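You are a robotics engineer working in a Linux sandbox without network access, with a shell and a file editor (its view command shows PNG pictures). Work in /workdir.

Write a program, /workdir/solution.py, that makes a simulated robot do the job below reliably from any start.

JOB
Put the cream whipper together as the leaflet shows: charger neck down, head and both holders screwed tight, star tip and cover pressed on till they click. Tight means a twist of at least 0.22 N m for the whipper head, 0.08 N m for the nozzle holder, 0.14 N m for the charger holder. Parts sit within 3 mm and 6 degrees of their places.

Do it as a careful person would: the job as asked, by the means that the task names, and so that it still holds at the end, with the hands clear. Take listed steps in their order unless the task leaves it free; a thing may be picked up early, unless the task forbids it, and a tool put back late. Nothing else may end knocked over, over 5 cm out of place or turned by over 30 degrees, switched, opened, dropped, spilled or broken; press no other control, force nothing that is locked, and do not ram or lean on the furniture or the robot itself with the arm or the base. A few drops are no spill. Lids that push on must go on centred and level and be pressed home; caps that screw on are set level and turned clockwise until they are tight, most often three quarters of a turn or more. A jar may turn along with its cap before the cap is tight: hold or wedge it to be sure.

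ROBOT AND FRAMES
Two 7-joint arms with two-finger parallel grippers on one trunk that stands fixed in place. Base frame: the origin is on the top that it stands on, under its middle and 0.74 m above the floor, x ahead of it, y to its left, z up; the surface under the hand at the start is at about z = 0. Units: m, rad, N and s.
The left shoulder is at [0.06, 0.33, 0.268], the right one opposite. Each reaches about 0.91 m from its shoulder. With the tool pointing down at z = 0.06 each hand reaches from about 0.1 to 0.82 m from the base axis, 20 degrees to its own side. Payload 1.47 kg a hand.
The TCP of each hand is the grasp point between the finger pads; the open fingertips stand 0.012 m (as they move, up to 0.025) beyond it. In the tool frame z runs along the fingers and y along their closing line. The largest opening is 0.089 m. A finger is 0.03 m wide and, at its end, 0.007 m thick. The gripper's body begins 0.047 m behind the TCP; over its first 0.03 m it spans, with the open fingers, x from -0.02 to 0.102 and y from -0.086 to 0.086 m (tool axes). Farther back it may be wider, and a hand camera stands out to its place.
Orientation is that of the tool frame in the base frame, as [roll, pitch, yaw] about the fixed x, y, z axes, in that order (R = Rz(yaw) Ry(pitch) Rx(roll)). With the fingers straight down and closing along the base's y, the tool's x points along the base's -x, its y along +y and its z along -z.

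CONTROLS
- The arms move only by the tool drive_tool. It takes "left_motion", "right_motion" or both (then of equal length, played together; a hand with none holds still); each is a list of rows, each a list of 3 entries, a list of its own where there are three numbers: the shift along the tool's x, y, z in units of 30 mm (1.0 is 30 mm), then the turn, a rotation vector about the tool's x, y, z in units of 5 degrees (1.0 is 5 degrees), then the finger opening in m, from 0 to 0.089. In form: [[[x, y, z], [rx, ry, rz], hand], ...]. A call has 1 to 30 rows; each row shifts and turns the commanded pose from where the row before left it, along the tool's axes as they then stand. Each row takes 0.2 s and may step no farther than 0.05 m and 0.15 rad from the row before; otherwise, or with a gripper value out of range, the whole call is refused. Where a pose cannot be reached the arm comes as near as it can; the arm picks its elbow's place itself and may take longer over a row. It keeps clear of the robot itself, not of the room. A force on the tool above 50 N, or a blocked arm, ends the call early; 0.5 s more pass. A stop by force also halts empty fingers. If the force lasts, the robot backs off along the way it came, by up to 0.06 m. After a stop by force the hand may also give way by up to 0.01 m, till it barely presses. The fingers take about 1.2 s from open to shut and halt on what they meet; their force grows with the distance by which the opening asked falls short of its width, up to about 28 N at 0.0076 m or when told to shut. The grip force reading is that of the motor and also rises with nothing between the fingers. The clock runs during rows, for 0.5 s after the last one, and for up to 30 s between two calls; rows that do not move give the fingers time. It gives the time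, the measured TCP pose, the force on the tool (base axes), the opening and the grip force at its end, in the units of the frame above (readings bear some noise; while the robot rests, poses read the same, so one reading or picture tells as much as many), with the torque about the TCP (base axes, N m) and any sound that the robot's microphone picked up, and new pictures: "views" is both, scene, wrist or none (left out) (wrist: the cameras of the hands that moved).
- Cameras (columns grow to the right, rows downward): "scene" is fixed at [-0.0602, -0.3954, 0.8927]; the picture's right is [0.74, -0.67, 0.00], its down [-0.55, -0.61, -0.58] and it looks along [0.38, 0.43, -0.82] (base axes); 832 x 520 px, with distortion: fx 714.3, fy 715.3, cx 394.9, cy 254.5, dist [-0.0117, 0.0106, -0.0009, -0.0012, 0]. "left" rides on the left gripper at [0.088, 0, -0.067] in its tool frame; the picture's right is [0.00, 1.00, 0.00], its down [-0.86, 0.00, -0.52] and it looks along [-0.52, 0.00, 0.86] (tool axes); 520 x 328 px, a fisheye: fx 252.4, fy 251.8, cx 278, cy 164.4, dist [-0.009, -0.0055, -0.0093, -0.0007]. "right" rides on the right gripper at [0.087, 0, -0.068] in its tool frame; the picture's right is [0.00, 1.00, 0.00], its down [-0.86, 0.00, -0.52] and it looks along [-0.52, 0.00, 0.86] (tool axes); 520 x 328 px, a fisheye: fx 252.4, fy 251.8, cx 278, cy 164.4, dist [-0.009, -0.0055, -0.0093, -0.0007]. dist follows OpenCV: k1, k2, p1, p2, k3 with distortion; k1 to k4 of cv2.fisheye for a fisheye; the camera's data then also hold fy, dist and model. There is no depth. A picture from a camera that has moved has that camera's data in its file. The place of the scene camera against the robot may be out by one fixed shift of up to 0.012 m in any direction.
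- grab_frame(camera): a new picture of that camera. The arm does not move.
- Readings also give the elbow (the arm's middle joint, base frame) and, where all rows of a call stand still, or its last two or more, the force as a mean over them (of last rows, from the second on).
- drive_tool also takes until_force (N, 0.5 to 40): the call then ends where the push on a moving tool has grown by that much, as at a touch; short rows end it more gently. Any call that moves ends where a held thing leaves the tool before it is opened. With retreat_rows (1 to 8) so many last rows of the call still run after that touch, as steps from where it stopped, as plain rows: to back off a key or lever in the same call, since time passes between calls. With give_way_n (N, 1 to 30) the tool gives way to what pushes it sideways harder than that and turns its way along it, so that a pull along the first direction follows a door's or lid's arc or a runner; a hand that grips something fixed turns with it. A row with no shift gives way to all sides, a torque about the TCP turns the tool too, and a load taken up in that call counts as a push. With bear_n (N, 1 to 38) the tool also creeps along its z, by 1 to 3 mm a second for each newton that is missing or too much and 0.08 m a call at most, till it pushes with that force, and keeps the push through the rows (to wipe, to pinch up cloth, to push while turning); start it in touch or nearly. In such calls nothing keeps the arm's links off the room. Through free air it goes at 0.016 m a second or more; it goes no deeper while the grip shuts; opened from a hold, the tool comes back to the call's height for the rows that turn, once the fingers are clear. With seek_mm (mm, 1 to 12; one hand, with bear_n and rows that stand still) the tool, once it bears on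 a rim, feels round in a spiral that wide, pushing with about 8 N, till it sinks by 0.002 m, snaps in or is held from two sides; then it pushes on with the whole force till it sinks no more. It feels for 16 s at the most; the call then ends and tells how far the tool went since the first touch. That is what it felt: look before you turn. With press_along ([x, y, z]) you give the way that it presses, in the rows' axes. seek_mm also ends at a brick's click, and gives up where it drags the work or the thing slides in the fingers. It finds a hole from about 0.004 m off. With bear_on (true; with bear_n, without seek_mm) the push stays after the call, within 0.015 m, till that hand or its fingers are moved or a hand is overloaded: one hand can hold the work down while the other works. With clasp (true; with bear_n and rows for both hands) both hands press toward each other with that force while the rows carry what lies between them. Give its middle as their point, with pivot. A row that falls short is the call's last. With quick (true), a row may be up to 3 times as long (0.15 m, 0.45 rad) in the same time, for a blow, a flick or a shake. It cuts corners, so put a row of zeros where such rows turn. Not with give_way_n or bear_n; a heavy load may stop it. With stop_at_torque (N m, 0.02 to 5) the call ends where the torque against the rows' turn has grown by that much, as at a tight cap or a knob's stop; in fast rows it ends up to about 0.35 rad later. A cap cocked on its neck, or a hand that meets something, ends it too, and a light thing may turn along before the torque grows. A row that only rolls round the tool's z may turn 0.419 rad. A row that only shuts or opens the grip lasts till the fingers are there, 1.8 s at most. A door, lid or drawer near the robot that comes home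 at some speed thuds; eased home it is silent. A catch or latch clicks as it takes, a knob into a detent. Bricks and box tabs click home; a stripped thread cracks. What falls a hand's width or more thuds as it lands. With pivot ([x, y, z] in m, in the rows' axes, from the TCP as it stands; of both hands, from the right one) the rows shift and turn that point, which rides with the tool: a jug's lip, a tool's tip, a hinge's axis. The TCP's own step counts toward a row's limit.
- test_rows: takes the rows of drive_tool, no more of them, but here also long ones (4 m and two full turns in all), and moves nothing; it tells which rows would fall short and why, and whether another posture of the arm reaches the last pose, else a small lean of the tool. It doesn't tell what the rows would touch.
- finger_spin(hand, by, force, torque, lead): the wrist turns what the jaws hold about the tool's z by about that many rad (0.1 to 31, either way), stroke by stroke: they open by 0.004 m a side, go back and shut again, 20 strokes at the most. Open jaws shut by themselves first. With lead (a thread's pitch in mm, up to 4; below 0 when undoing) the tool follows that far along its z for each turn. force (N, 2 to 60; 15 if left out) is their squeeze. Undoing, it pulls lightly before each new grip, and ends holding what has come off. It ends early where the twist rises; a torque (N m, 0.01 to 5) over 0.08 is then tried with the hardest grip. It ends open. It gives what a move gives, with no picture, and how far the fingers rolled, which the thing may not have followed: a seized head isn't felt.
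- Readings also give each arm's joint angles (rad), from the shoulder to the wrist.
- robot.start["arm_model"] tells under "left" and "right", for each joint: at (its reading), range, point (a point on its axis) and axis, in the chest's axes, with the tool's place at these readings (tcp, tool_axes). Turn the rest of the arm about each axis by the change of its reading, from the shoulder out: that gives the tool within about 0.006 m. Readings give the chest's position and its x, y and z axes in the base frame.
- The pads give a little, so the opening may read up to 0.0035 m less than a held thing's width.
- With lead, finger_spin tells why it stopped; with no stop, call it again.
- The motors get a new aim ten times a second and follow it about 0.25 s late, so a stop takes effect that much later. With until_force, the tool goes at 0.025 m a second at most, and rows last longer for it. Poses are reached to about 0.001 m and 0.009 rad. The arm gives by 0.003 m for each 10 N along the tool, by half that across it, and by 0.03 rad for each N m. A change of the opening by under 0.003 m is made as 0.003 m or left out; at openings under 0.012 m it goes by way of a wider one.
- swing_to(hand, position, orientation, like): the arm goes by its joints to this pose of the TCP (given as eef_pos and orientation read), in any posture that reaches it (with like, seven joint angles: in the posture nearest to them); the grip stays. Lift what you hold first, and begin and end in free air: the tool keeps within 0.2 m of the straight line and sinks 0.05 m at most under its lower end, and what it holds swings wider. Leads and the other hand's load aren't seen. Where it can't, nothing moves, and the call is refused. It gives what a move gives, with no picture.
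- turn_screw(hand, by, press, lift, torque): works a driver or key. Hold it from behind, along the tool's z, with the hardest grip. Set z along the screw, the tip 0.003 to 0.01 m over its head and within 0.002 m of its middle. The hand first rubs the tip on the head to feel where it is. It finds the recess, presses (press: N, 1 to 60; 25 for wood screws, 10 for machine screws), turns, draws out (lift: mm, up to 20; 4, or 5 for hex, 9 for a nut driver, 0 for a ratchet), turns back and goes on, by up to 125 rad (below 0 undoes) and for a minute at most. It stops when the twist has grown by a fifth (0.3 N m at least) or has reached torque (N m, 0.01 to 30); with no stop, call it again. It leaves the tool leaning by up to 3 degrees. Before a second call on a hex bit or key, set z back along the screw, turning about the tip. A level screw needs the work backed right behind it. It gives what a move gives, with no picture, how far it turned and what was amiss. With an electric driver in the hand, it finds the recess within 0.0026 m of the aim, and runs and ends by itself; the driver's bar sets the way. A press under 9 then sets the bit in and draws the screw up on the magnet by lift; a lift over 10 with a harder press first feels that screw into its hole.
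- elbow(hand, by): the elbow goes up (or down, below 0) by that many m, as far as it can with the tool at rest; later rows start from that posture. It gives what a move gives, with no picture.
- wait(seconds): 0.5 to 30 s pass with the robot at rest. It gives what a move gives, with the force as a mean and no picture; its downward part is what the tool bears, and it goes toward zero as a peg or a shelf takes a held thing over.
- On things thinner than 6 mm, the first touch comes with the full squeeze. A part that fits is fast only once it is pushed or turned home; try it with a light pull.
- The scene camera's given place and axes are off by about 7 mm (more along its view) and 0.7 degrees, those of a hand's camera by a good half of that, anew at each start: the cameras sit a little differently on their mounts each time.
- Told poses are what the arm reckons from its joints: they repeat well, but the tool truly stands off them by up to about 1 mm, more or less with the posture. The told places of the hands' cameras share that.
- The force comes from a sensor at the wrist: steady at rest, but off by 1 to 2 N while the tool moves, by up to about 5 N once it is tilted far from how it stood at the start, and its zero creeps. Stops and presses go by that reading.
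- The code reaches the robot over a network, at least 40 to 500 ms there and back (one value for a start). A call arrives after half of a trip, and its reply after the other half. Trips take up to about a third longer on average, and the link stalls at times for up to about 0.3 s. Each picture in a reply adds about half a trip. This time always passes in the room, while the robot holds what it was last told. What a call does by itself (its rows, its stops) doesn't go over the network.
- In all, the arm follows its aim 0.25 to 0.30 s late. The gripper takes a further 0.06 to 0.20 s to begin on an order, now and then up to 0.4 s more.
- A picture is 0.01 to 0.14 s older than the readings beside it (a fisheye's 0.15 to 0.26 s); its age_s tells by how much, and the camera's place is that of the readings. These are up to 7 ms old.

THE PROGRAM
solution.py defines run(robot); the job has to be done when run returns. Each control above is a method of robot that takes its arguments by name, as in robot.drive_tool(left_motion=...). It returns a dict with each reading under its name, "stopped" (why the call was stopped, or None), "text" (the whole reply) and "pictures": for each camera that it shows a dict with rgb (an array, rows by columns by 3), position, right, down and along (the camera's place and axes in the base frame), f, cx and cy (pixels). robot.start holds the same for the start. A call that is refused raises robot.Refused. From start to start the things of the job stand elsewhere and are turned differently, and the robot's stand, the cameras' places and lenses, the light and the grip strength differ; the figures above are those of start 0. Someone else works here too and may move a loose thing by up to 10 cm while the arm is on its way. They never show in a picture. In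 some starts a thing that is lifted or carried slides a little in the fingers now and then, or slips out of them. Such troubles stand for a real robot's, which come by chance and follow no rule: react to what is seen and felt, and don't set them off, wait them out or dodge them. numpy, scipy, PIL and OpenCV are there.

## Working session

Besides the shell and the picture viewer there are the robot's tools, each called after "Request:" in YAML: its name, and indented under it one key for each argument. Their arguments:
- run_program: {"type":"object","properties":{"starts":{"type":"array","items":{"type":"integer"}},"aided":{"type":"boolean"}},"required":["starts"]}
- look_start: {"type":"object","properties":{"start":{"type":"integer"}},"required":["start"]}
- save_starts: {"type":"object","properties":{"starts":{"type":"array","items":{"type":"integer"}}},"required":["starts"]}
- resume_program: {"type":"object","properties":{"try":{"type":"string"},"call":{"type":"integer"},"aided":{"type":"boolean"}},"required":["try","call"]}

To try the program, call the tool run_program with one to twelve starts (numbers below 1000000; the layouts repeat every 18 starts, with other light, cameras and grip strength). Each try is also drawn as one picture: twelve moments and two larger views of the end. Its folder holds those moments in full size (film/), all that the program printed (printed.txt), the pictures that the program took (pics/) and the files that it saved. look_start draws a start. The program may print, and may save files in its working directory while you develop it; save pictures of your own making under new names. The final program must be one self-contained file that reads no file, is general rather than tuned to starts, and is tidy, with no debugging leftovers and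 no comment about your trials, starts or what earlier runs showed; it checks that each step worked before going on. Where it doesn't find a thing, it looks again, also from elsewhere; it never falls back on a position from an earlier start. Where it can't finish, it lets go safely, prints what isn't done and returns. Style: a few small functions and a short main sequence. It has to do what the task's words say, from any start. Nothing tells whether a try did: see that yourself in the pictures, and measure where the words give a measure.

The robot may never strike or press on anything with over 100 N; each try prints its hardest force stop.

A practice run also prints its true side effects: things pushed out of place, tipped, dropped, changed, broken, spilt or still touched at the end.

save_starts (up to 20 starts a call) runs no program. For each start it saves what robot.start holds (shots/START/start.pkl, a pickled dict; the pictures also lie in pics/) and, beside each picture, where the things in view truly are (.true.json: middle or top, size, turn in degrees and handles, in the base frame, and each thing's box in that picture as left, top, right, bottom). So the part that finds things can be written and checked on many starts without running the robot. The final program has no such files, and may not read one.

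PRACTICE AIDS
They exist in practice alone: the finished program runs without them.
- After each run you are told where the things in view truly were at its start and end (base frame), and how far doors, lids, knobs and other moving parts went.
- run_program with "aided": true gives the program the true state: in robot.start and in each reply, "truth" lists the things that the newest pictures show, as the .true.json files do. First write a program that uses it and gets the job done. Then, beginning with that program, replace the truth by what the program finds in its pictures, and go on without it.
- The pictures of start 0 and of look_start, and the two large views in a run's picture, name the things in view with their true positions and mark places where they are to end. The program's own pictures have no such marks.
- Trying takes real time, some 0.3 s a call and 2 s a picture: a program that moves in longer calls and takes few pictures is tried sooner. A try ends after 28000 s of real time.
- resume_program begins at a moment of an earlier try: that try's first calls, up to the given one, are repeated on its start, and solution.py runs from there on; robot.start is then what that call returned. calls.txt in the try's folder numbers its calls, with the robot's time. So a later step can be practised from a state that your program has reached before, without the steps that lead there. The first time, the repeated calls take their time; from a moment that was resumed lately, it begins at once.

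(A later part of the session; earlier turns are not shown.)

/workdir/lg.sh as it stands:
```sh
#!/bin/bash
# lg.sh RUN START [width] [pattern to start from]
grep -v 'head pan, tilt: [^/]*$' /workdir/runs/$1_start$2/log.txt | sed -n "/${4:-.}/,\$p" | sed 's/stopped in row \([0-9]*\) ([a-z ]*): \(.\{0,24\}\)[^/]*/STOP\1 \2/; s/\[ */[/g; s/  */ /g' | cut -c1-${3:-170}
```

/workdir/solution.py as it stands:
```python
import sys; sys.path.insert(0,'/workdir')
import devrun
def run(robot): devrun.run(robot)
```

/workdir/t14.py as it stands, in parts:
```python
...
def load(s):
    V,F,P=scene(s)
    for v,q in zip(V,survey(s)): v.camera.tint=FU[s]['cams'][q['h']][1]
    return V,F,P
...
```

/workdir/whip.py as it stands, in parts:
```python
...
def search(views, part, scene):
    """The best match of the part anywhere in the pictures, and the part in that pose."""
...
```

```bash
cd /workdir; ./lg.sh 046 0 190 | sed 's/ d\[[^]]*\]//g' | grep -vE "stroke False|sight whipper|note .* at|route1" | head -220
```

```text
 #54 survey cpu27
 #63 review bottle cpu1
=== sleeve #63 t126 wall172
 #75 review sleeve cpu0
 plan sleeve left lean0 z33 w7+16 cpu1
 #80 sight sleeve 0.60 err[-1.5 0.5 2.1] tilt0/0
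 #85 picked sleeve o7.3
 #93 sight bottle 0.50 err[-0.7 0. 0. ] tilt0/0
 #93 find_in_hand sleeve 0.68 err[-0.8 0.2 1.1] tilt1/1 | bottle 0.57 err[-0.2 0.5 0. ] tilt0/0 rel[0.8 -2.5 137.6] tilt1.0
 #98 find_in_hand sleeve 0.69 err[-0.6 0.2 1.6] tilt0/1 | bottle 0.53 err[-0.5 0.5 0. ] tilt0/0 rel[-0. 0.6 126.1] tilt0.2
 #103 find_in_hand sleeve 0.70 err[-0.7 0.5 1.6] tilt0/1 | bottle 0.54 err[-0.2 0.5 0. ] tilt0/0 rel[0.6 -0. 125.1] tilt0.0
 #104 lower True z87.0 F[0.3 -0.1 0.1]
 #110 inspect sleeve 0.68 err[-0.6 1.4 -0.6] tilt1/0 | bottle 0.60 err[-0.5 0.6 0. ] tilt0/0 rel[-0.1 -0.5 10.9] tilt0.6
 #110 > press_home
=== measuring tube #110 t205 wall307
 #123 review measuring tube cpu1
 plan measuring tube left lean75 z54 w29+16 cpu2
 #128 sight measuring tube 0.49 err[-1.3 -1.1 2.6] tilt82/82
 #133 picked measuring tube o30.1
 #144 find_in_hand measuring tube 0.56 err[0.8 0. 0.7] tilt2/2 | whipper 0.64 err[1.2 -0.1 0. ] tilt0/0 rel[-2.4 0.9 140. ] tilt1.8
 #149 find_in_hand measuring tube 0.57 err[0.7 -0.3 1. ] tilt0/0 | whipper 0.59 err[0.9 -0.2 0. ] tilt0/0 rel[-0.4 -0.1 125.3] tilt0.5
 #150 lower True z83.5 F[-0.1 0.7 0.7]
 #156 inspect measuring tube 0.53 err[0.6 0.4 -0.2] tilt1/0 | whipper 0.58 err[0.8 -0.3 0. ] tilt0/0 rel[-0.6 0. 83.1] tilt1.2
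 #156 > press_home
=== gasket #156 t293 wall454
 #171 review gasket cpu0
 plan gasket none cpu0
 #171 > unpeg
 plan gasket left lean0 z-9 w43+16 cpu0
 #176 sight gasket 0.66 err[-1.6 -0.5 1.9] tilt2/0
 #187 350s w527 unpeg drive l {'until_force': 5} p[424.8 284.9 24.6] F[0.1 0.5 0.6] Mz0.010 o41.3 g0 j7 0.46 STOP10 the force on the tool ch
 #200 review gasket cpu0
 plan gasket left lean30 z9 w7+16 cpu0
 #205 sight gasket 0.80 err[-1.3 -1. 1.4] tilt0/0
 #211 picked gasket o5.3
 #219 find_in_hand gasket 0.66 err[-1.2 -0. 0.3] tilt1/1 | whipper 0.52 err[-0.4 0.1 0. ] tilt0/0 rel[-1.8 -0.2 155.8] tilt0.9
 in hand moved [-3.3 1.1 2. ] 1deg
 #224 find_in_hand gasket 0.70 err[-0.5 0.3 1. ] tilt1/1 | whipper 0.52 err[-0.2 -0. 0. ] tilt0/0 rel[0.7 -0.7 138.5] tilt0.5
 #229 find_in_hand gasket 0.70 err[-0.2 -0. 0.9] tilt0/0 | whipper 0.53 err[-0.2 -0.1 0. ] tilt0/0 rel[-0.1 0.1 139.4] tilt0.5
 #230 lower True z131.6 F[-0.2 0. 0.8]
 #236 inspect gasket 0.66 err[-0.4 0.4 1.3] tilt2/1 | whipper 0.56 err[-0.3 0. 0. ] tilt0/0 rel[-0.3 -0.6 128.8] tilt1.8
 #236 > press_home
 #261 474s w766 push drive r p[306.3 -67. 151.5] F[0.1 0.8 -1. ] Mz-0.010 o36.4 g2 j7 -2.08 STOP5 the held thing left the 
 #261 push<37 clicked False z151.5
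 #273 inspect gasket 0.67 err[-0.2 0.1 0.5] tilt5/5 | whipper 0.59 err[-0.5 -0.8 0. ] tilt0/0 rel[0.3 0.2 122. ] tilt5.2
=== head #273 t491 wall792
 #286 review head cpu1
 plan head left lean0 z15 w57+16 cpu0
 #292 sight head 0.42 err[-1.7 0.3 1.7] tilt0/0
 #297 picked head o58.1
 #306 find_in_hand head 0.46 err[-0.6 1.1 0.4] tilt0/0 | whipper 0.55 err[-0.5 0.1 0. ] tilt0/0 rel[-0. 0.8 151.7] tilt0.1
 #311 find_in_hand head 0.46 err[-1.2 0.6 1. ] tilt0/0 | whipper 0.56 err[-0.7 0.1 0. ] tilt0/0 rel[-0.4 -0.6 139.3] tilt0.2
 #316 find_in_hand head 0.47 err[-1.4 0.6 0.6] tilt0/1 | whipper 0.55 err[-0.9 0.1 0. ] tilt0/0 rel[-0.2 -0.7 138.9] tilt0.4
 #318 lower True z113.8 F[0.4 -0.1 -1.2]
 #324 inspect head 0.45 err[-1. 0.6 2.3] tilt0/0 | whipper 0.68 err[-0.1 0.4 0. ] tilt0/0 rel[0.7 0. 114.5] tilt0.1
 #324 > screw_tight
 #387 stroke True z150.5 o57.7 roll 2.55 Mz0.560
 #410 inspect head 0.51 err[0.7 0.3 1.3] tilt0/0 | whipper 0.36 err[-0.5 0.2 0. ] tilt0/0 rel[-0.5 -0. 107.7] tilt0.4
=== piston #410 t797 wall2483
 #422 review piston cpu1
 plan piston left lean0 z27 w10+16 cpu1
 #428 swing_to REFUSED it found no way there; nothing moved
 #428 TROUBLE the left arm refused: it found no way there; nothing moved <run>fit_part>put_on>fetch>pick>reach_for>go>swing>call>
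Trouble with the piston: the left arm refused: it found no way there; nothing moved.
 #428 > take_stock
 #441 review bottle cpu11
 #452 review piston cpu1
 plan piston left lean15 z23 w10+16 cpu9
 #461 sight piston 0.45 err[-1.7 1. -0.1] tilt1/0
 #466 picked piston o10.1
 #475 find_in_hand piston 0.43 err[-0.1 0.3 1.3] tilt0/1 | whipper 0.45 err[-1.2 0.3 0. ] tilt0/0 rel[-18.2 0.8 185.3] tilt0.2
 #480 find_in_hand piston 0.41 err[-0.2 -0.1 1.6] tilt0/1 | whipper 0.45 err[-1.2 0.2 0. ] tilt0/0 rel[-18.1 0.1 169.6] tilt0.1
 #482 lower True z141.9 F[0. 0.6 0.3]
 #488 inspect piston 0.32 err[0.3 -0.3 0.5] tilt3/0 | whipper 0.44 err[-1.3 0.2 0. ] tilt0/0 rel[-19.7 0.4 140.5] tilt3.0
 #488 > press_home
=== nozzle holder #488 t957 wall2744
 #501 review nozzle holder cpu1
 plan nozzle holder right lean75 z15 w22+16 cpu0
 #506 sight nozzle holder 0.38 err[0.4 -1.4 0.3] tilt90/90
 #511 picked nozzle holder o22.7
 #522 find_in_hand nozzle holder 0.45 err[1.8 0.3 0.4] tilt0/0 | whipper 0.39 err[-0.2 0.7 0. ] tilt0/0 rel[-17.2 -0.6 200.4] tilt0.2
 #527 find_in_hand nozzle holder 0.41 err[1.8 0.4 1.6] tilt0/0 | whipper 0.38 err[0.3 0.7 0. ] tilt0/0 rel[-16.7 0.1 185.6] tilt0.3
 #532 find_in_hand nozzle holder 0.41 err[1.6 0.6 1.5] tilt0/0 | whipper 0.38 err[0.2 0.8 0. ] tilt0/0 rel[-18.6 -0.1 185.5] tilt0.2
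 #537 find_in_hand nozzle holder 0.36 err[2.7 -0.2 1.4] tilt0/0 | whipper 0.36 err[-0.1 1. 0. ] tilt0/0 rel[-18.1 1. 184.4] tilt0.3
 #542 find_in_hand nozzle holder 0.35 err[2.6 0.1 0.5] tilt0/0 | whipper 0.37 err[-0.4 0.9 0. ] tilt0/0 rel[-17.1 -0.2 184.5] tilt0.1
 #544 lower True z162.6 F[-0.6 0.7 0.3]
 #550 inspect nozzle holder 0.43 err[1.8 0.8 0.6] tilt6/7 | whipper 0.40 err[0.1 0.7 0. ] tilt0/0 rel[-16.9 -1.6 161.7] tilt6.0
 #550 > screw_tight
 #612 stroke True z197.9 o22.7 roll 0.38 Mz0.180
 #634 inspect nozzle holder 0.47 err[0.6 -0.4 0.5] tilt2/0 | whipper 0.43 err[0.1 -0. 0. ] tilt0/0 rel[-17.9 -0.8 154.5] tilt2.0
=== charger #634 t1255 wall4187
 #644 review charger cpu1
 plan charger right lean0 z41 w18+16 cpu0
 #649 sight charger 0.70 err[0.6 -1.2 0.3] tilt1/0
 #654 picked charger o17.5
 #664 find_in_hand charger 0.58 err[0.3 -0.5 0.1] tilt0/1 | whipper 0.38 err[-0.3 0.1 0. ] tilt0/0 rel[13.8 -0.4 186.7] tilt0.2
 #669 find_in_hand charger 0.57 err[-0.1 -0.2 0.9] tilt0/1 | whipper 0.38 err[-0.4 0. 0. ] tilt0/0 rel[14.8 0.5 171.5] tilt0.4
 #674 find_in_hand charger 0.52 err[0.1 -0.7 0.8] tilt0/1 | whipper 0.38 err[-0.4 0.1 0. ] tilt0/0 rel[13.9 -0.3 171.4] tilt0.2
 #675 lower True z140.5 F[0.1 -0.9 0.3]
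 #681 inspect charger 0.63 err[0.2 -0.5 0.8] tilt1/0 | whipper 0.38 err[-0.1 -0.1 0. ] tilt0/0 rel[14.3 -1. 140.4] tilt1.0
 #681 > press_home
=== charger holder #681 t1332 wall4330
 #697 review charger holder cpu0
 plan charger holder left lean75 z51 w30+16 cpu0
 #705 sight charger holder 0.71 err[-1.9 0.7 1.5] tilt90/89
 #710 picked charger holder o30.1
 #721 find_in_hand charger holder 0.73 err[0.7 0.8 0.9] tilt0/1 | whipper 0.42 err[0.8 0.4 0. ] tilt0/0 rel[15. 1.1 228.9] tilt0.0
 #726 find_in_hand charger holder 0.72 err[0.1 0.9 0.7] tilt0/1 | whipper 0.41 err[0.7 0.4 0. ] tilt0/0 rel[14.9 -0.1 211.7] tilt0.1
 #743 lower True z154.1 F[0.1 -0.6 0. ]
 #749 inspect charger holder 0.74 err[0.5 0.1 0.6] tilt1/0 | whipper 0.39 err[0.7 0.7 0. ] tilt0/0 rel[14.8 -0.4 153.6] tilt0.7
 #749 > screw_tight
 #821 stroke True z227.3 o30.4 roll -0.50 Mz0.290
 #842 inspect charger holder 0.80 err[0. -0.1 0.4] tilt0/0 | whipper 0.42 err[0.3 -0.5 0. ] tilt0/0 rel[14.5 0.1 147.4] tilt0.2
=== star tip #842 t1668 wall6173
 #858 review star tip cpu1
 plan star tip none cpu6
 #858 > shift_aside
 plan star tip left lean98 z19 w37+16 cpu23
 #869 sight star tip 0.47 err[0.7 -1.1 0.8] tilt102/100
 #872 1754s w6291 pick drive l p[515.1 -250.5 42.9] F[0. 0.4 0.7] Mz-0.030 o0.0 g21 j7 -2.21 STOP2 the held thing left the 
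 #873 TROUBLE the fingers did not close well on the star tip <run>fit_part>put_on>fetch>shift_aside>pick>
Trouble with the star tip: the fingers did not close well on the star tip.
 #873 > take_stock
 #890 review bottle cpu12
 #903 review star tip cpu1
 #918 review star tip cpu0
 plan star tip none cpu4
 #918 > shift_aside
 plan star tip left lean98 z17 w37+16 cpu15
 #928 sight star tip 0.51 err[0.4 -0.9 1.4] tilt101/99
 #933 picked star tip o38.1
 #933 > put_down
 #936 1907s w6512 put_down drive l {'until_force': 3} p[425.1 -125.2 31.9] F[0.4 -0.1 0.2] Mz-0.020 o38.1 g27 j7 -2.33 STOP14 the force on the tool ch
 #953 review star tip cpu0
 plan star tip right lean90 z11 w19+16 cpu0
 #958 sight star tip 0.54 err[0.5 -1.9 1.5] tilt100/99
 #963 picked star tip o19.2
 #973 find_in_hand star tip 0.29 err[-4.3 3.2 -5.9] tilt11/3 | whipper 0.42 err[-1.5 0.4 0. ] tilt0/0 rel[-17.6 -1. 209.5] tilt11.5
 in hand moved [1.7 -1.5 -4.3] 11deg
 #978 find_in_hand star tip 0.26 err[-3.7 2.3 -2.2] tilt0/14 | whipper 0.49 err[-0.8 0.6 0. ] tilt0/0 rel[-17.7 1.1 201.8] tilt0.2
 #983 find_in_hand star tip 0.25 err[-5.2 3.5 -5.3] tilt0/14 | whipper 0.44 err[-1.5 1.1 0. ] tilt0/0 rel[-16.6 -0.4 195.7] tilt0.2
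 #983 TROUBLE the star tip is not made out over the whipper <run>fit_part>put_on>line_up>find_in_hand>
Trouble with the star tip: the star tip is not made out over the whipper.
 #983 > take_stock
 #1004 review bottle cpu9
 #1004 > put_down
 #1007 2042s w6860 put_down drive r {'until_force': 3} p[208.1 -428.5 33.5] F[0. 0.1 -0.1] Mz0.000 o19.2 g28 j7 -2.17 STOP15 the force on the tool ch
 #1024 review star tip cpu0
 plan star tip left lean60 z-3 w19+16 cpu4
 #1033 sight star tip 0.49 err[-0.5 -1.6 1.3] tilt101/99
 #1038 picked star tip o18.9
 #1050 find_in_hand star tip 0.48 err[0.7 0.6 0.7] tilt0/2 | whipper 0.46 err[0.2 0.4 0. ] tilt0/0 rel[-16.9 0.7 216.7] tilt0.1
 #1055 find_in_hand star tip 0.39 err[0.4 0.6 -0.3] tilt0/2 | whipper 0.49 err[0.1 0.5 0. ] tilt0/0 rel[-17.6 -0.1 198.7] tilt0.3
 #1056 lower True z191.3 F[-0.2 -0.1 -0.2]
 #1064 push<15 clicked False z200.3
 #1070 inspect star tip 0.50 err[0.6 0.8 0.6] tilt3/2 | whipper 0.47 err[-0.3 0.3 0. ] tilt0/0 rel[-17.8 0.3 192.7] tilt2.8
 #1070 > press_home
 #1104 2205s w7286 push drive r p[328.6 -67.6 243.6] F[-0.7 -2.7 28.9] Mz0.030 o0.0 g22 j7 -1.96 heard: snap
 #1105 push<37 clicked True z244.8
 #1117 inspect star tip 0.59 err[0.2 -0.2 -0. ] tilt1/0 | whipper 0.50 err[-0.4 -0.2 0. ] tilt0/0 rel[-18.1 0.2 184. ] tilt0.7
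=== cover #1117 t2226 wall7326
 #1127 review cover cpu0
 plan cover right lean90 z17 w20+16 cpu0
 #1132 sight cover 0.52 err[1. -0.7 0.9] tilt89/90
 #1137 picked cover o19.9
 #1147 find_in_hand cover 0.45 err[9.7 -2.8 4.8] tilt6/1 | whipper 0.43 err[-2.7 -1. 0. ] tilt0/0 rel[-30. -0.7 248.4] tilt5.7
 in hand moved [-10.3 -2. 6.1] 6deg
 #1152 find_in_hand cover 0.35 err[11.7 -2.7 4.8] tilt0/5 | whipper 0.49 err[-2.5 -0.9 0. ] tilt0/0 rel[-18.3 -0.3 228.3] tilt0.2
 #1157 find_in_hand cover 0.36 err[11.3 -2.8 4.8] tilt0/5 | whipper 0.49 err[-2.5 -0.9 0. ] tilt0/0 rel[-18.1 -0.3 227.3] tilt0.3
 #1207 lower False z221.5 F[-0.4 0.8 -0.7]
 #1212 find_in_hand cover 0.40 err[11.2 -2. 4.4] tilt0/5 | whipper 0.46 err[-1.8 -1.1 0. ] tilt0/0 rel[-19.3 -0.8 231.9] tilt0.3
 #1217 find_in_hand cover 0.33 err[11.4 -2.7 4.6] tilt0/5 | whipper 0.48 err[-2. -1.3 0. ] tilt0/0 rel[-18.5 -0.9 227.1] tilt0.2
 #1222 find_in_hand cover 0.37 err[11.3 -2.7 4.4] tilt0/5 | whipper 0.49 err[-1.8 -1.1 0. ] tilt0/0 rel[-17.5 0.4 226.9] tilt0.2
 #1272 lower False z221.3 F[-0.2 1.1 -0.5]
 #1273 TROUBLE the cover does not go down into its place <run>fit_part>put_on>
Trouble with the cover: the cover does not go down into its place.
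 #1273 > take_stock
 #1293 review bottle cpu11
 #1307 find_in_hand cover 0.40 err[7.9 -2.8 2.6] tilt0/5 | whipper 0.42 err[-0.2 1.7 0. ] tilt0/0 rel[-13.7 1.5 240.1] tilt0.2
 in hand moved [3. 1.3 -2.1] 0deg
 #1312 find_in_hand cover 0.40 err[8.6 -2.6 3.1] tilt0/5 | whipper 0.45 err[-0.1 1.6 0. ] tilt0/0 rel[-18.2 0.2 226.6] tilt0.2
 #1362 lower False z223.5 F[0.4 0.4 -0.2]
 #1367 find_in_hand cover 0.40 err[7.5 -2.4 2.6] tilt0/5 | whipper 0.44 err[0.1 0.8 0. ] tilt0/0 rel[-19.9 -0.3 232.1] tilt0.2
 #1372 find_in_hand cover 0.43 err[8.4 -2.8 2.5] tilt0/5 | whipper 0.44 err[0. 0.7 0. ] tilt0/0 rel[-17.7 -0.6 227. ] tilt0.2
 #1422 lower False z223.5 F[0. 0.6 -0.1]
 #1423 TROUBLE the cover does not go down into its place <run>fit_part>put_on>
Trouble with the cover: the cover does not go down into its place.
 #1423 > take_stock
 #1444 review bottle cpu9
 #1444 > put_down
 #1444 TROUBLE the right arm finds no free way <run>fit_part>take_stock>put_down>go>
 #1444 TROUBLE the right arm finds no free way <run>fit_part>take_stock>put_down>go>
 #1444 TROUBLE the right arm finds no free way <run>fit_part>take_stock>put_down>go>
 #1444 TROUBLE the right arm finds no free way <run>fit_part>take_stock>put_down>go>
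 #1444 TROUBLE the right arm finds no free way <run>fit_part>take_stock>put_down>go>
 #1444 TROUBLE there is no place to put the cover down <run>fit_part>take_stock>put_down>
Trouble with the cover: there is no place to put the cover down.
 #1444 > take_stock
 #1462 review bottle cpu9
 #1476 find_in_hand cover 0.42 err[7.8 -2.6 3.3] tilt0/5 | whipper 0.45 err[-0.1 0.3 0. ] tilt0/0 rel[-17.3 0.1 242.8] tilt0.2
 #1481 find_in_hand cover 0.38 err[8.9 -2.9 4.2] tilt0/5 | whipper 0.48 err[-0.1 0.3 0. ] tilt0/0 rel[-18.5 0.2 227.7] tilt0.2
 #1486 find_in_hand cover 0.37 err[9.5 -3.7 4.5] tilt0/5 | whipper 0.48 err[-0.1 0.2 0. ] tilt0/0 rel[-18. 0. 227.] tilt0.3
 #1536 lower False z225.1 F[0.2 0.5 -0.4]
 #1541 find_in_hand cover 0.37 err[9.2 -3.5 3.5] tilt0/5 | whipper 0.48 err[-0. 0.4 0. ] tilt0/0 rel[-19.5 -0.3 231. ] tilt0.3
 #1546 find_in_hand cover 0.36 err[8.8 -3.2 3.3] tilt0/5 | whipper 0.49 err[-0.1 0.4 0. ] tilt0/0 rel[-18.3 -0.3 227.8] tilt0.2
 #1551 find_in_hand cover 0.38 err[9.1 -4. 4.4] tilt0/5 | whipper 0.48 err[-0.1 0.5 0. ] tilt0/0 rel[-17.6 -0.4 226.9] tilt0.2
 #1601 lower False z224.4 F[0.1 0.6 0. ]
 #1602 TROUBLE the cover does not go down into its place <run>fit_part>put_on>
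Trouble with the cover: the cover does not go down into its place.
 #1602 > take_stock
 #1623 review bottle cpu11
 #1623 > put_down
 #1623 TROUBLE the right arm finds no free way <run>fit_part>take_stock>put_down>go>
 #1623 TROUBLE the right arm finds no free way <run>fit_part>take_stock>put_down>go>
 #1623 TROUBLE the right arm finds no free way <run>fit_part>take_stock>put_down>go>
 #1623 TROUBLE the right arm finds no free way <run>fit_part>take_stock>put_down>go>
 #1623 TROUBLE the right arm finds no free way <run>fit_part>take_stock>put_down>go>
 #1623 TROUBLE there is no place to put the cover down <run>fit_part>take_stock>put_down>
Trouble with the cover: there is no place to put the cover down.
 #1623 > take_stock
```

```bash
cd /workdir; awk '{n=substr($1,2)+0} n>=318 && n<=392' runs/046_start0/calls_full.txt | sed 's/\[ */[/g; s/  */ /g' | cut -c1-150 | awk '{print}' | sed 's/head pan.*//' | cut -c1-140
```

```text
 #318 574s w923 lower drive l {'until_force': 3} p[305.2 -67.4 152.2] F[0.4 -0.1 -1.2] Mz0.000 o58.1 g27 j7 -1.31 stopped in row 4 (left han
 #319 576s w927 release drive l p[305. -66.9 152.3] F[-0.8 2.4 -0.6] Mz0.060 o66.1 g0 j7 -1.32 
 #320 577s w929 release drive l p[304.5 -66.8 202.1] F[0.2 0.4 -0.4] Mz0.010 o66.5 g0 j7 -1.33 
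 #321 578s w930 look wait r {'seconds': 0.5} p[374. -83.5 188.8] F[-0.7 0.4 -0.2] Mz0.040 o88.9 g0 j7 0.56 
 #323 580s w933 look wait r {'seconds': 0.5} p[374. -83.4 188.8] F[-0.6 0.3 -0.3] Mz0.030 o88.9 g0 j7 0.56 
 #325 583s w939 bottle_held swing l p[305.1 -67.2 252.2] F[0.1 0.2 -0.2] Mz0.000 o66.5 g0 j7 -1.34 
 #326 586s w941 bottle_held swing l p[409.8 285. 342.2] F[0.1 0.2 -0.2] Mz0.010 o66.5 g0 j7 -1.68 
 #327 587s w943 bottle_held swing l p[219.8 519.2 350.1] F[0.1 0.3 -0.2] Mz0.000 o66.5 g0 j7 -2.02 
 #328 590s w947 bottle_held swing r p[371.8 -340. 303.7] F[-0.4 -0.2 -0.2] Mz-0.010 o88.9 g0 j7 -0.73 
 #329 593s w950 bottle_held swing r p[219.9 -520.2 349.4] F[-0.4 0. -0.5] Mz0.000 o88.9 g0 j7 -2.02 
 #330 595s w952 bottle_held drive l p[220.6 519.9 350.4] F[0.4 0.2 -0.2] Mz0.000 o69.6 g0 j7 -2.02 
 #331 597s w954 bottle_held swing l p[344.1 357.1 278.8] F[-0.1 0.2 -0.4] Mz0.020 o69.6 g0 j7 -2.27 
 #332 599s w956 bottle_held swing l p[382.8 166.7 177. ] F[0.2 -0.1 -0.3] Mz-0.020 o69.6 g0 j7 -2.53 
 #333 601s w958 bottle_held swing l p[350.2 -6.9 76.3] F[0. -0.1 -0.7] Mz-0.010 o69.6 g0 j7 -2.78 
 #334 602s w959 look wait r {'seconds': 0.5} p[220.1 -520.2 349.6] F[-0.5 0. -0.4] Mz-0.010 o88.9 g0 j7 -2.02 
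 #336 604s w962 bottle_held drive l p[350.1 -7.6 76.2] F[0.1 0. -0.7] Mz-0.020 o69.6 g0 j7 -2.77 
 #337 607s w966 bottle_held drive l {'until_force': 5} p[314.9 -55.9 75.2] F[0. 0. -0.5] Mz0.010 o69.6 g0 j7 -2.79 
 #338 610s w977 bottle_held drive l p[315. -55.9 75.3] F[0.2 -0.2 -0.1] Mz-0.030 o51.1 g28 j7 -2.79 
 #339 611s w988 come_over drive r p[220.2 -520. 349.6] F[-0.5 0. -0.4] Mz0.000 o68.9 g0 j7 -2.02 
 #340 614s w1007 come_over swing r p[368.6 -318. 297.6] F[-0.6 -0.1 -0.3] Mz0.010 o68.9 g0 j7 -1.78 
 #341 616s w1021 come_over swing r p[305.7 -68.4 205.4] F[-0.6 0. -0.4] Mz0.000 o68.9 g0 j7 -1.54 
 #342 617s w1032 look wait r {'seconds': 0.5} p[306. -68.7 205.6] F[-0.7 -0.1 -0.4] Mz0.000 o68.9 g0 j7 -1.54 
 #344 622s w1063 screw_tight drive r {'until_force': 5} p[308. -66.3 155.9] F[-0.5 0. -0.1] Mz0.000 o68.9 g0 j7 -1.55 
 #345 624s w1079 screw_tight drive r p[307.8 -66.9 155.7] F[-4.5 -3.9 2.6] Mz-0.020 o58.1 g28 j7 -1.55 
 #346 632s w1146 stroke drive r {'bear_n': 3, 'stop_at_torque': 0.1} p[308.8 -67.6 155. ] F[-1.2 -4.3 1.4] Mz0.040 o58.1 g28 j7 0.98 
 #347 636s w1183 stroke drive r {'bear_n': 3, 'stop_at_torque': 0.1} p[308. -67.4 154.1] F[-1.3 -4.4 1.4] Mz0.030 o58.1 g27 j7 2.46 
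 #348 637s w1192 stroke drive r {'bear_n': 3, 'stop_at_torque': 0.1} p[308.1 -67.2 154.1] F[-2. -5. 3.2] Mz0.030 o58.1 g27 j7 2.54 
 #349 640s w1215 screw_tight drive r p[307.8 -67.8 154.1] F[-1. -0.2 -0.3] Mz0.010 o69.3 g0 j7 2.54 
 #350 641s w1226 screw_tight drive r p[308.2 -66.4 193.7] F[-0.7 -0.3 -0.1] Mz0.000 o69.3 g0 j7 2.52 
 #351 644s w1254 come_over swing r p[307.5 -65.9 202.5] F[-0.8 -0.2 -0.5] Mz0.000 o69.3 g0 j7 0.84 
 #352 647s w1278 come_over swing r p[307.2 -65.6 205.7] F[-0.7 -0.1 -0.4] Mz0.000 o69.3 g0 j7 -0.83 
 #353 650s w1304 come_over swing r p[307.9 -66.7 203. ] F[-0.8 0. -0.3] Mz0.000 o69.3 g0 j7 -2.50 
 #354 652s w1316 look wait r {'seconds': 0.5} p[308. -66.8 203. ] F[-0.8 -0.1 -0.3] Mz0.000 o69.3 g0 j7 -2.50 
 #356 655s w1347 screw_tight drive r {'until_force': 5} p[307.6 -68.2 154.9] F[-1. -0.1 -0.1] Mz0.010 o69.3 g0 j7 -2.50 
 #357 658s w1372 screw_tight drive r p[307.7 -68.5 155.2] F[-0.2 0.1 -0.2] Mz0.020 o57.7 g27 j7 -2.50 
 #358 664s w1448 stroke drive r {'bear_n': 3, 'stop_at_torque': 0.1} p[307.6 -68.3 154.4] F[-2.2 -1.3 3. ] Mz0.010 o57.7 g27 j7 0.02 
 #359 672s w1539 stroke drive r {'bear_n': 3, 'stop_at_torque': 0.1} p[307.8 -67.8 153.4] F[-1.4 -0.9 3. ] Mz0.020 o57.7 g27 j7 2.42 
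 #360 674s w1553 stroke drive r {'bear_n': 3, 'stop_at_torque': 0.1} p[307.9 -67.9 153.4] F[-1.6 -1.1 2.9] Mz0.020 o57.7 g27 j7 2.58 
 #361 676s w1572 screw_tight drive r p[307.9 -68.1 152.5] F[-0.9 0.2 -0.3] Mz0.010 o69.3 g0 j7 2.58 
 #362 677s w1587 screw_tight drive r p[307.9 -68.5 202. ] F[-0.8 0.1 -0.4] Mz0.010 o69.3 g0 j7 2.56 
 #363 681s w1630 come_over swing r p[307.2 -67. 211.6] F[-0.7 0.3 -0.4] Mz0.010 o69.3 g0 j7 0.59 
 #364 684s w1665 come_over swing r p[308. -67.9 201.4] F[-0.8 0.1 -0.3] Mz0.010 o69.3 g0 j7 -1.39 
 #365 686s w1679 look wait r {'seconds': 0.5} p[308. -67.9 201.4] F[-0.7 0.1 -0.4] Mz0.000 o69.3 g0 j7 -1.39 
 #367 689s w1717 screw_tight drive r {'until_force': 5} p[308.5 -67.4 153. ] F[-0.7 0.1 -0.5] Mz0.000 o69.3 g0 j7 -1.38 
 #368 691s w1740 screw_tight drive r p[307.6 -68.1 153.4] F[-1.5 0. -0.1] Mz0.010 o58.1 g28 j7 -1.38 
 #369 699s w1834 stroke drive r {'bear_n': 3, 'stop_at_torque': 0.1} p[308.2 -68.1 152.4] F[-1.7 -1.1 2.3] Mz0.000 o58.1 g27 j7 1.13 
 #370 706s w1899 stroke drive r {'bear_n': 3, 'stop_at_torque': 0.1} p[308.1 -68.2 152. ] F[-3. -1.5 3.3] Mz0.030 o58.1 g27 j7 2.46 
 #371 707s w1911 stroke drive r {'bear_n': 3, 'stop_at_torque': 0.1} p[308. -68.1 151.9] F[-2.2 -1.3 2.9] Mz0.010 o58.1 g28 j7 2.55 
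 #372 709s w1930 screw_tight drive r p[307.8 -68.4 151.9] F[-0.9 0. -0.4] Mz0.000 o69.3 g0 j7 2.55 
 #373 710s w1938 screw_tight drive r p[308.1 -67.6 192. ] F[-0.7 0. 0. ] Mz0.000 o69.3 g0 j7 2.52 
 #374 714s w1966 come_over swing r p[307.6 -67. 200.6] F[-0.9 0.2 -0.4] Mz0.010 o69.3 g0 j7 0.85 
 #375 716s w2000 come_over swing r p[307.8 -67.1 202.8] F[-0.8 0. -0.3] Mz0.000 o69.3 g0 j7 -0.83 
 #376 720s w2029 come_over swing r p[308.1 -67.4 200.2] F[-0.7 0.2 -0.2] Mz0.000 o69.3 g0 j7 -2.50 
 #377 721s w2042 look wait r {'seconds': 0.5} p[308.2 -67.4 200.3] F[-0.7 0.1 -0.3] Mz0.000 o69.3 g0 j7 -2.50 
 #379 724s w2077 screw_tight drive r {'until_force': 5} p[307.7 -68.4 152.5] F[-0.6 0. -0.2] Mz0.000 o69.3 g0 j7 -2.49 
 #380 726s w2098 screw_tight drive r p[308. -68.5 152.3] F[-0.5 -0.4 0. ] Mz0.010 o57.7 g27 j7 -2.49 
 #381 736s w2209 stroke drive r {'bear_n': 3, 'stop_at_torque': 0.1} p[307.8 -68.3 151.5] F[-3.2 -2.3 3.2] Mz0.020 o57.7 g27 j7 0.03 
 #382 747s w2346 stroke drive r {'bear_n': 3, 'stop_at_torque': 0.1} p[307.9 -68. 150.5] F[-1.3 -0.8 0.6] Mz-0.110 o57.7 g28 j7 2.40 stopped
 #383 748s w2358 stroke drive r p[308. -67.8 150.5] F[-0.1 0.4 -0.5] Mz0.120 o57.7 g27 j7 2.43 
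 #384 750s w2370 stroke drive r p[307.9 -67.7 150.5] F[-0.5 0.3 -0.1] Mz0.200 o57.7 g28 j7 2.46 
 #385 751s w2383 stroke drive r p[307.9 -67.7 150.5] F[-0.2 -0.1 -0.3] Mz0.310 o57.7 g28 j7 2.49 
 #386 752s w2395 stroke drive r p[307.8 -67.6 150.5] F[-0.6 -0.5 0. ] Mz0.410 o57.7 g28 j7 2.52 
 #387 754s w2408 stroke drive r p[307.7 -67.5 150.5] F[-0.6 -0.6 0.1] Mz0.560 o57.7 g27 j7 2.55 
 #388 756s w2421 screw_tight drive r p[307.7 -67.6 150.4] F[-0.5 -0.1 -0.4] Mz0.000 o69.3 g0 j7 2.57 
 #389 757s w2430 screw_tight drive r p[307.5 -67.5 200.9] F[-0.6 -0.1 -0.6] Mz0.010 o69.3 g0 j7 2.54 
 #390 759s w2436 bottle_held drive l p[315.7 -55.7 75.6] F[0.1 0. -0.5] Mz-0.020 o69.6 g0 j7 -2.79 
 #391 760s w2437 bottle_held drive l p[358.6 -12.1 76.4] F[-0.3 0. -0.4] Mz0.020 o69.6 g0 j7 -2.71 
 #392 763s w2441 screw_tight swing r p[366.9 -222.4 279.1] F[-0.7 -0.1 -0.3] Mz0.010 o69.3 g0 j7 1.02 
```

```bash
cd /workdir; ./lg.sh 046 9 190 | sed 's/ d\[[^]]*\]//g' | grep -vE "sight whipper|note .* at|route1|review" | sed -n '/=== head/,$p' | head -90; ./lg.sh 046 9 190 | grep -E "===|TROUBLE|END" | head -12
```

```text
=== head #325 t465 wall842
 plan head left lean0 z15 w57+16 cpu0
 #341 sight head 0.49 err[-1.8 0. 1.4] tilt0/0
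 #346 picked head o58.0
 #355 find_in_hand head 0.49 err[0.1 -0.1 0.3] tilt1/0 | whipper 0.52 err[-0.6 -0.3 0. ] tilt0/0 rel[-0. -0.2 152.5] tilt0.6
 #360 find_in_hand head 0.52 err[-0.7 0. 0.2] tilt0/1 | whipper 0.52 err[-0.8 -0.3 0. ] tilt0/0 rel[-0. 0.2 139.5] tilt0.4
 #361 lower True z113.6 F[-0.6 0.2 0.2]
 #367 inspect head 0.50 err[0. 0.4 1.5] tilt0/0 | whipper 0.62 err[-0.2 0.5 0. ] tilt0/0 rel[-0.3 0.1 113.8] tilt0.3
 #367 > screw_tight
 #391 stroke False z154.7 o58.0 roll 2.56 Mz0.040
 #402 stroke False z152.7 o58.0 roll 2.57 Mz0.010
 #413 stroke False z151.1 o57.6 roll 2.58 Mz0.010
 #431 stroke True z150.1 o58.0 roll 2.21 Mz0.490
 #435 690s w2368 bottle_held drive l p[265.3 107.6 77.2] F[-0.3 -0.3 -0.2] Mz0.000 o69.6 g0 j7 -2.13 the left wrist leant on something, up to 10 N
 #436 693s w2373 screw_tight swing r p[370.6 -133. 270.9] F[-0.1 0.4 1.3] Mz-0.020 o69.6 g0 j7 0.79 the left wrist leant on something, up to 14 N
 #437 695s w2377 screw_tight swing r p[362.8 -364. 331. ] F[-0.2 0.7 0.7] Mz-0.020 o69.6 g0 j7 -0.62 the left wrist leant on something, up to 14 N
 #438 697s w2382 screw_tight swing r p[219.2 -520.4 350. ] F[0.1 1. 1.3] Mz-0.040 o69.6 g0 j7 -2.03 the left wrist leant on something, up to 14 N
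 #439 699s w2384 screw_tight drive l p[266.2 108.7 149.2] F[-0.2 -0.4 -0.2] Mz-0.010 o69.6 g0 j7 -2.04 the left wrist leant on something, up to 13 N
 #455 inspect head 0.45 err[-0.8 1.2 1.5] tilt1/0 | whipper 0.40 err[-0.7 1.3 0. ] tilt0/0 rel[-0.6 0.4 107.8] tilt0.7
=== piston #455 t721 wall2415
 plan piston left lean0 z27 w10+16 cpu1
 #479 sight piston 0.58 err[-0.2 1.1 0. ] tilt0/0
 #484 picked piston o10.0
 #493 find_in_hand piston 0.51 err[0.5 -0.7 1.1] tilt0/1 | whipper 0.40 err[-0.1 -0.6 0. ] tilt0/0 rel[-17.9 -0.6 186.1] tilt0.1
 #498 find_in_hand piston 0.48 err[0.8 0.8 1.3] tilt0/1 | whipper 0.39 err[0.4 -1.1 0. ] tilt0/0 rel[-16.5 -1.4 169.3] tilt0.1
 #503 find_in_hand piston 0.43 err[1. 0.6 1.2] tilt0/0 | whipper 0.41 err[0.3 -1.1 0. ] tilt0/0 rel[-18.2 0.6 169.2] tilt0.4
 #508 find_in_hand piston 0.45 err[0.9 0.9 1.1] tilt0/1 | whipper 0.41 err[0.3 -0.9 0. ] tilt0/0 rel[-17.8 -0.6 169.1] tilt0.2
 #509 lower True z140.9 F[-0.5 0. 0.7]
 #515 inspect piston 0.30 err[0.4 0.9 2.1] tilt3/0 | whipper 0.35 err[0.5 -1.5 0. ] tilt0/0 rel[-16.4 -1.7 142.1] tilt2.8
 #515 > press_home
=== nozzle holder #515 t805 wall2572
 plan nozzle holder right lean90 z13 w22+16 cpu3
 #539 sight nozzle holder 0.43 err[0.3 -1.2 1.4] tilt90/90
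 #544 picked nozzle holder o22.4
 #555 find_in_hand nozzle holder 0.34 err[2.8 -0.9 -1.3] tilt0/0 | whipper 0.36 err[-0.5 2.7 0. ] tilt0/0 rel[-21.6 3.1 200.7] tilt0.0
 #560 find_in_hand nozzle holder 0.38 err[2.4 -1.3 -0. ] tilt0/0 | whipper 0.36 err[-0.5 2.8 0. ] tilt0/0 rel[-17.7 1.4 186. ] tilt0.0
 #565 find_in_hand nozzle holder 0.38 err[2.8 -1.4 -0.8] tilt0/0 | whipper 0.36 err[-1. 2.6 0. ] tilt0/0 rel[-18.1 -0.9 184.2] tilt0.0
 #570 find_in_hand nozzle holder 0.37 err[3.4 -1.9 -0.6] tilt0/0 | whipper 0.36 err[-1.3 2.6 0. ] tilt0/0 rel[-19.1 -0.6 185.4] tilt0.0
 #575 find_in_hand nozzle holder 0.43 err[2.1 -0.6 -3. ] tilt0/0 | whipper 0.36 err[-1.4 2.5 0. ] tilt0/0 rel[-15.8 -0.3 183. ] tilt0.1
 in hand moved [2. -0.3 -2.4] 0deg
 #580 find_in_hand nozzle holder 0.46 err[2.1 -0.4 -3.1] tilt0/0 | whipper 0.36 err[-1.2 2.7 0. ] tilt0/0 rel[-16.7 -0.5 183.9] tilt0.0
 #585 lower True z159.0 F[-0.2 -0.2 1.5]
 #591 inspect nozzle holder 0.27 err[0.3 3.6 0.4] tilt5/12 | whipper 0.37 err[-0.4 2.3 0. ] tilt0/0 rel[-13.9 1.8 161.5] tilt5.3
 #591 TROUBLE the nozzle holder does not sit right <run>fit_part>put_on>check>
Trouble with the nozzle holder: the nozzle holder does not sit right.
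 #591 > take_stock
 #607 inspect nozzle holder 0.22 err[3.1 1. -4.9] tilt4/12 | whipper 0.42 err[-0.6 1. 0. ] tilt0/0 rel[-14.3 1.2 156.1] tilt4.1
 #610 TROUBLE the left arm finds no free way <run>fit_part>put_on>fetch>locate>survey>go>
 #660 survey cpu8
 #695 TROUBLE the right arm finds no free way <run>fit_part>put_on>fetch>locate>survey>go>
 #714 survey cpu8
 plan nozzle holder none cpu34
 #738 > shift_aside
 plan nozzle holder none cpu66
 #738 TROUBLE the nozzle holder cannot be grasped where it lies <run>fit_part>put_on>fetch>shift_aside>
Trouble with the nozzle holder: the nozzle holder cannot be grasped where it lies.
 #738 > take_stock
 plan nozzle holder none cpu36
 #767 > shift_aside
 plan nozzle holder left lean98 z16 w40+16 cpu69
 #772 swing_to REFUSED it found no way there; nothing moved
 #772 TROUBLE the left arm refused: it found no way there; nothing moved <run>fit_part>put_on>fetch>shift_aside>pick>reach_for>go>swing>call>
Trouble with the nozzle holder: the left arm refused: it found no way there; nothing moved.
 #772 > take_stock
 plan nozzle holder none cpu33
 #800 > shift_aside
 plan nozzle holder none cpu64
 #800 TROUBLE the nozzle holder cannot be grasped where it lies <run>fit_part>put_on>fetch>shift_aside>
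Trouble with the nozzle holder: the nozzle holder cannot be grasped where it lies.
 #800 > take_stock
 plan nozzle holder none cpu35
 #828 > shift_aside
 plan nozzle holder none cpu66
 #828 TROUBLE the nozzle holder cannot be grasped where it lies <run>fit_part>put_on>fetch>shift_aside>
Trouble with the nozzle holder: the nozzle holder cannot be grasped where it lies.
 #828 > take_stock
 #913 survey cpu9
 #920 TROUBLE the left arm finds no free way <run>fit_part>put_on>fetch>locate>survey>go>
 #941 TROUBLE the right arm finds no free way <run>fit_part>put_on>fetch>locate>survey>go>
 #964 survey cpu8
 #971 TROUBLE the left arm finds no free way <run>fit_part>put_on>fetch>locate>survey>go>
 #996 TROUBLE the right arm finds no free way <run>fit_part>put_on>fetch>locate>survey>go>
 #1014 survey cpu9
 plan nozzle holder none cpu35
 #1028 > shift_aside
 plan nozzle holder left lean98 z16 w40+16 cpu68
 #1033 swing_to REFUSED it found no way there; nothing moved
 #1033 TROUBLE the left arm refused: it found no way there; nothing moved <run>fit_part>put_on>fetch>shift_aside>pick>reach_for>go>swing>call>
Trouble with the nozzle holder: the left arm refused: it found no way there; nothing moved.
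 #1033 TROUBLE the nozzle holder could not be fitted <run>fit_part>
=== sleeve #68 t113 wall168
=== measuring tube #143 t220 wall395
=== gasket #202 t302 wall553
=== head #325 t465 wall842
=== piston #455 t721 wall2415
=== nozzle holder #515 t805 wall2572
 #591 TROUBLE the nozzle holder does not sit right <run>fit_part>put_on>check>
 #610 TROUBLE the left arm finds no free way <run>fit_part>put_on>fetch>locate>survey>go>
 #695 TROUBLE the right arm finds no free way <run>fit_part>put_on>fetch>locate>survey>go>
 #738 TROUBLE the nozzle holder cannot be grasped where it lies <run>fit_part>put_on>fetch>shift_aside>
 #772 TROUBLE the left arm refused: it found no way there; nothing moved <run>fit_part>put_on>fetch>shift_aside>pick>reach_for>go>swing>call>
 #800 TROUBLE the nozzle holder cannot be grasped where it lies <run>fit_part>put_on>fetch>shift_aside>
```

```bash
cd /workdir; for d in runs/046_start0 runs/046_start9 runs/039_start*; do echo $d $(tail -1 $d/log.txt) $(stat -c '%y' $d/ck_sleeve.pkl $d/log.txt $d/film.png | cut -c12-19); done; grep -l finger_spin *.py runs/*/solution.py | head; ps aux --sort=-%cpu | head -5 | cut -c1-150; echo; awk '{n=substr($1,2)+0} (n>=1050 && n<=1066) || (n>=1098 && n<=1108)|| (n>=99 && n<=108)' runs/046_start0/calls_full.txt | awk '{print $1,$2,$3,$4,$5}' | tr '\n' ';'; echo; for s in 046_start0 046_start9 045_start1; do grep -E " (stroke|screw_tight) drive" runs/$s/calls_full.txt | python3 -c "
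import sys,re
tot=0;prev=None;out=[]
for l in sys.stdin:
    j=float(re.search(r'j7 (\S+)',l)[1]);n=int(l.split()[0][1:])
    if prev and n-prev[0]>25: out.append(round(tot*57.3));tot=0
    if ' stroke ' in l and prev: tot+=abs(j-prev[1])
    prev=n,j
print(out+[round(tot*57.3)])"; done
```

```text
runs/046_start0 END #1778 t3276 wall10352 cpu275 09:24:51 12:14:31 00:00:00
runs/046_start9 END #1034 t1725 wall4452 cpu731 09:24:48 10:36:12 00:00:00
runs/039_start1 END #261 t371 wall554 cpu53 06:19:17 06:25:13 00:00:00
runs/039_start2 END #499 t753 wall975 cpu89 06:19:01 06:32:04 00:00:00
runs/039_start3 END #285 t427 wall612 cpu55 06:19:08 06:26:10 00:00:00
runs/039_start9 END #251 t402 wall544 cpu91 06:19:22 06:25:01 00:00:00
USER       PID %CPU %MEM    VSZ   RSS TTY      STAT START   TIME COMMAND
root      7771  0.2  0.0      0     0 ?        I    06:14   0:52 [kdamond.0]
root         1  0.2  0.3  66000 13784 ?        S<Ll  2026   2:26 /process_api --firecracker-init --addr 0.0.0.0:2024 --max-ws-buffer-size 32768 --bloc
root      9563  0.0  0.0      0     0 ?        I    10:10   0:01 [kworker/1:1-cgroup_pidlist_destroy]

#99 188s w272 line_up drive;#100 190s w275 look wait;#102 192s w279 look wait;#104 199s w295 lower drive;#105 201s w298 release drive;#106 202s w300 release drive;#107 203s w302 look wait;#1051 2133s w7038 line_up drive;#1052 2134s w7044 look wait;#1054 2136s w7054 look wait;#1056 2139s w7072 lower drive;#1057 2140s w7078 push drive;#1058 2142s w7085 push drive;#1059 2143s w7091 push drive;#1060 2144s w7098 push drive;#1061 2145s w7105 push drive;#1062 2146s w7111 push drive;#1063 2147s w7118 push drive;#1064 2149s w7131 push drive;#1065 2151s w7137 release drive;#1066 2153s w7139 release drive;#1098 2198s w7251 push drive;#1099 2199s w7257 push drive;#1100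 2200s w7262 push drive;#1101 2201s w7268 push drive;#1102 2202s w7274 push drive;#1103 2204s w7280 push drive;#1104 2205s w7286 push drive;#1105 2208s w7303 push drive;#1106 2209s w7305 press_home drive;#1107 2212s w7308 look_round drive;#1108 2214s w7310 look_round swing;
[1039, 1032, 995]
[1089]
[1085, 1092, 1086]
```

```bash
cd /workdir/runs; python3 -c "
import cv2,numpy as np,glob
a=[cv2.imread(glob.glob(f)[0]) for f in ['046_start0/o0973_find*','046_start0/o1147_find*','046_start0/o1307_find*','046_start0/o0537_find*','046_start9/o0555_find*','046_start9/o0570_find*']]
im=np.vstack([np.hstack(a[i:i+2]) for i in (0,2,4)]);print(im.shape);cv2.imwrite('/workdir/v/a.jpg',im)"
```

```text
(900, 1200, 3)
```

View /workdir/v/a.jpg

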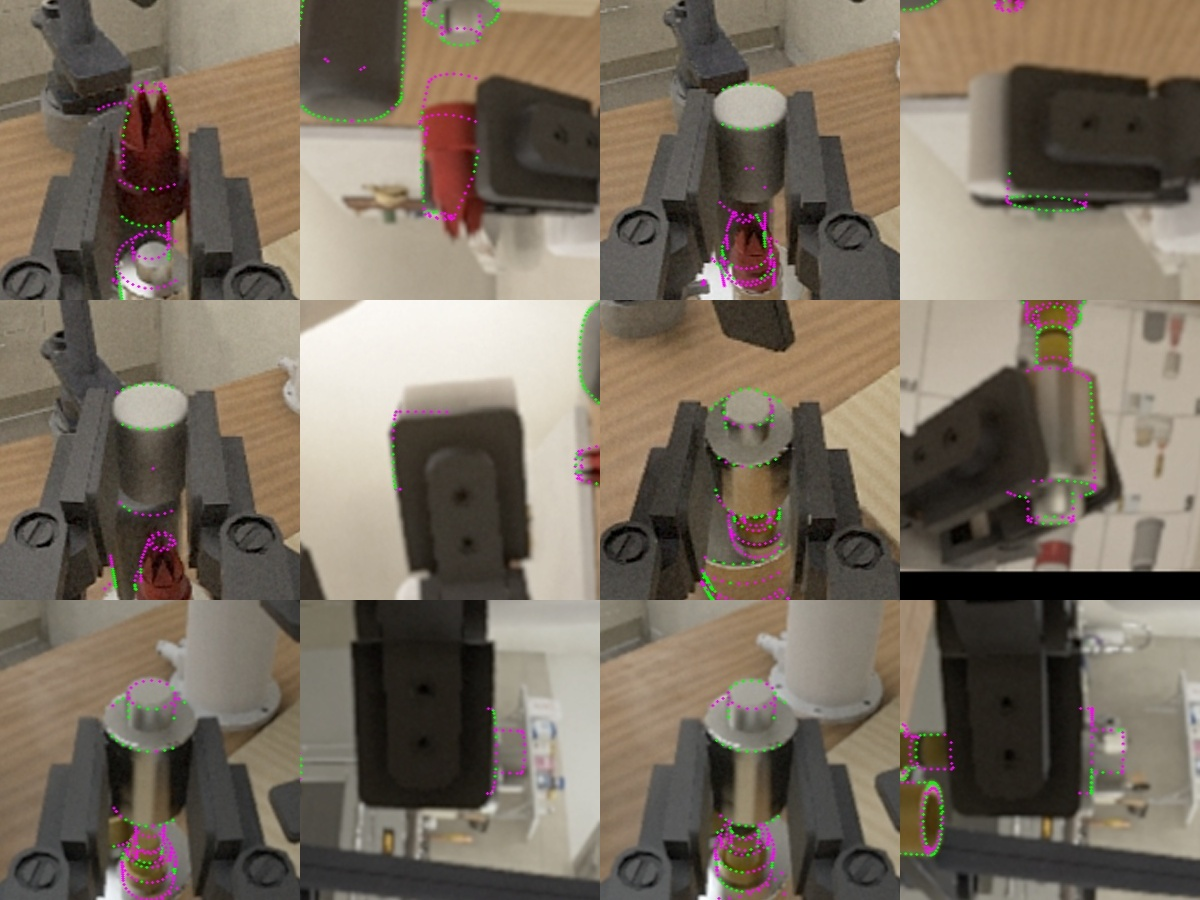

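```bash
cd /workdir/runs; python3 -c "
import cv2,numpy as np,glob
a=[cv2.imread(glob.glob(f)[0]) for f in ['046_start0/o0441_rev*','046_start9/o0607_rev*','045_start1/o0455_rev*']]
im=np.vstack([cv2.resize(x,None,fx=1.3,fy=1.3) for x in a]);print(im.shape);cv2.imwrite('/workdir/v/a.jpg',im)"; python3 - <<'E'
import pickle,sys
sys.path.insert(0,'/workdir')
for r,c in(('046_start0','measuring_tube'),('046_start0','head'),('046_start0','piston'),('046_start0','cover'),('046_start9','head'),('046_start9','piston'),('045_start1','piston'),('045_start1','cover')):
    cell,n,T=pickle.load(open(f'/workdir/runs/{r}/ck_{c}.pkl','rb'));print(r,c,[(T[k]['centre'],T[k]['size'],T[k]['tilt']) for k in('whipper bottle','grip sleeve')])
E
```

```text
(1170, 1170, 3)
046_start0 measuring_tube [([0.305, -0.066, 0.059], [0.058, 0.058, 0.118], 0), ([0.305, -0.067, 0.034], [0.059, 0.059, 0.045], 0)]
046_start0 head [([0.306, -0.066, 0.059], [0.058, 0.058, 0.118], 0), ([0.305, -0.066, 0.034], [0.059, 0.059, 0.045], 0)]
046_start0 piston [([0.308, -0.068, 0.059], [0.058, 0.058, 0.118], 0), ([0.3, -0.067, 0.034], [0.059, 0.059, 0.045], 0)]
046_start0 cover [([0.307, -0.068, 0.059], [0.058, 0.058, 0.118], 0), ([0.299, -0.067, 0.034], [0.059, 0.059, 0.045], 0)]
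046_start9 head [([0.21, 0.059, 0.059], [0.058, 0.058, 0.118], 0), ([0.209, 0.058, 0.034], [0.059, 0.059, 0.045], 0)]
046_start9 piston [([0.209, 0.06, 0.059], [0.058, 0.058, 0.118], 0), ([0.203, 0.066, 0.034], [0.059, 0.059, 0.045], 0)]
045_start1 piston [([0.321, 0.054, 0.059], [0.058, 0.058, 0.118], 0), ([0.322, 0.054, 0.034], [0.059, 0.059, 0.045], 0)]
045_start1 cover [([0.323, 0.052, 0.059], [0.058, 0.058, 0.118], 0), ([0.323, 0.052, 0.034], [0.059, 0.059, 0.045], 0)]
```

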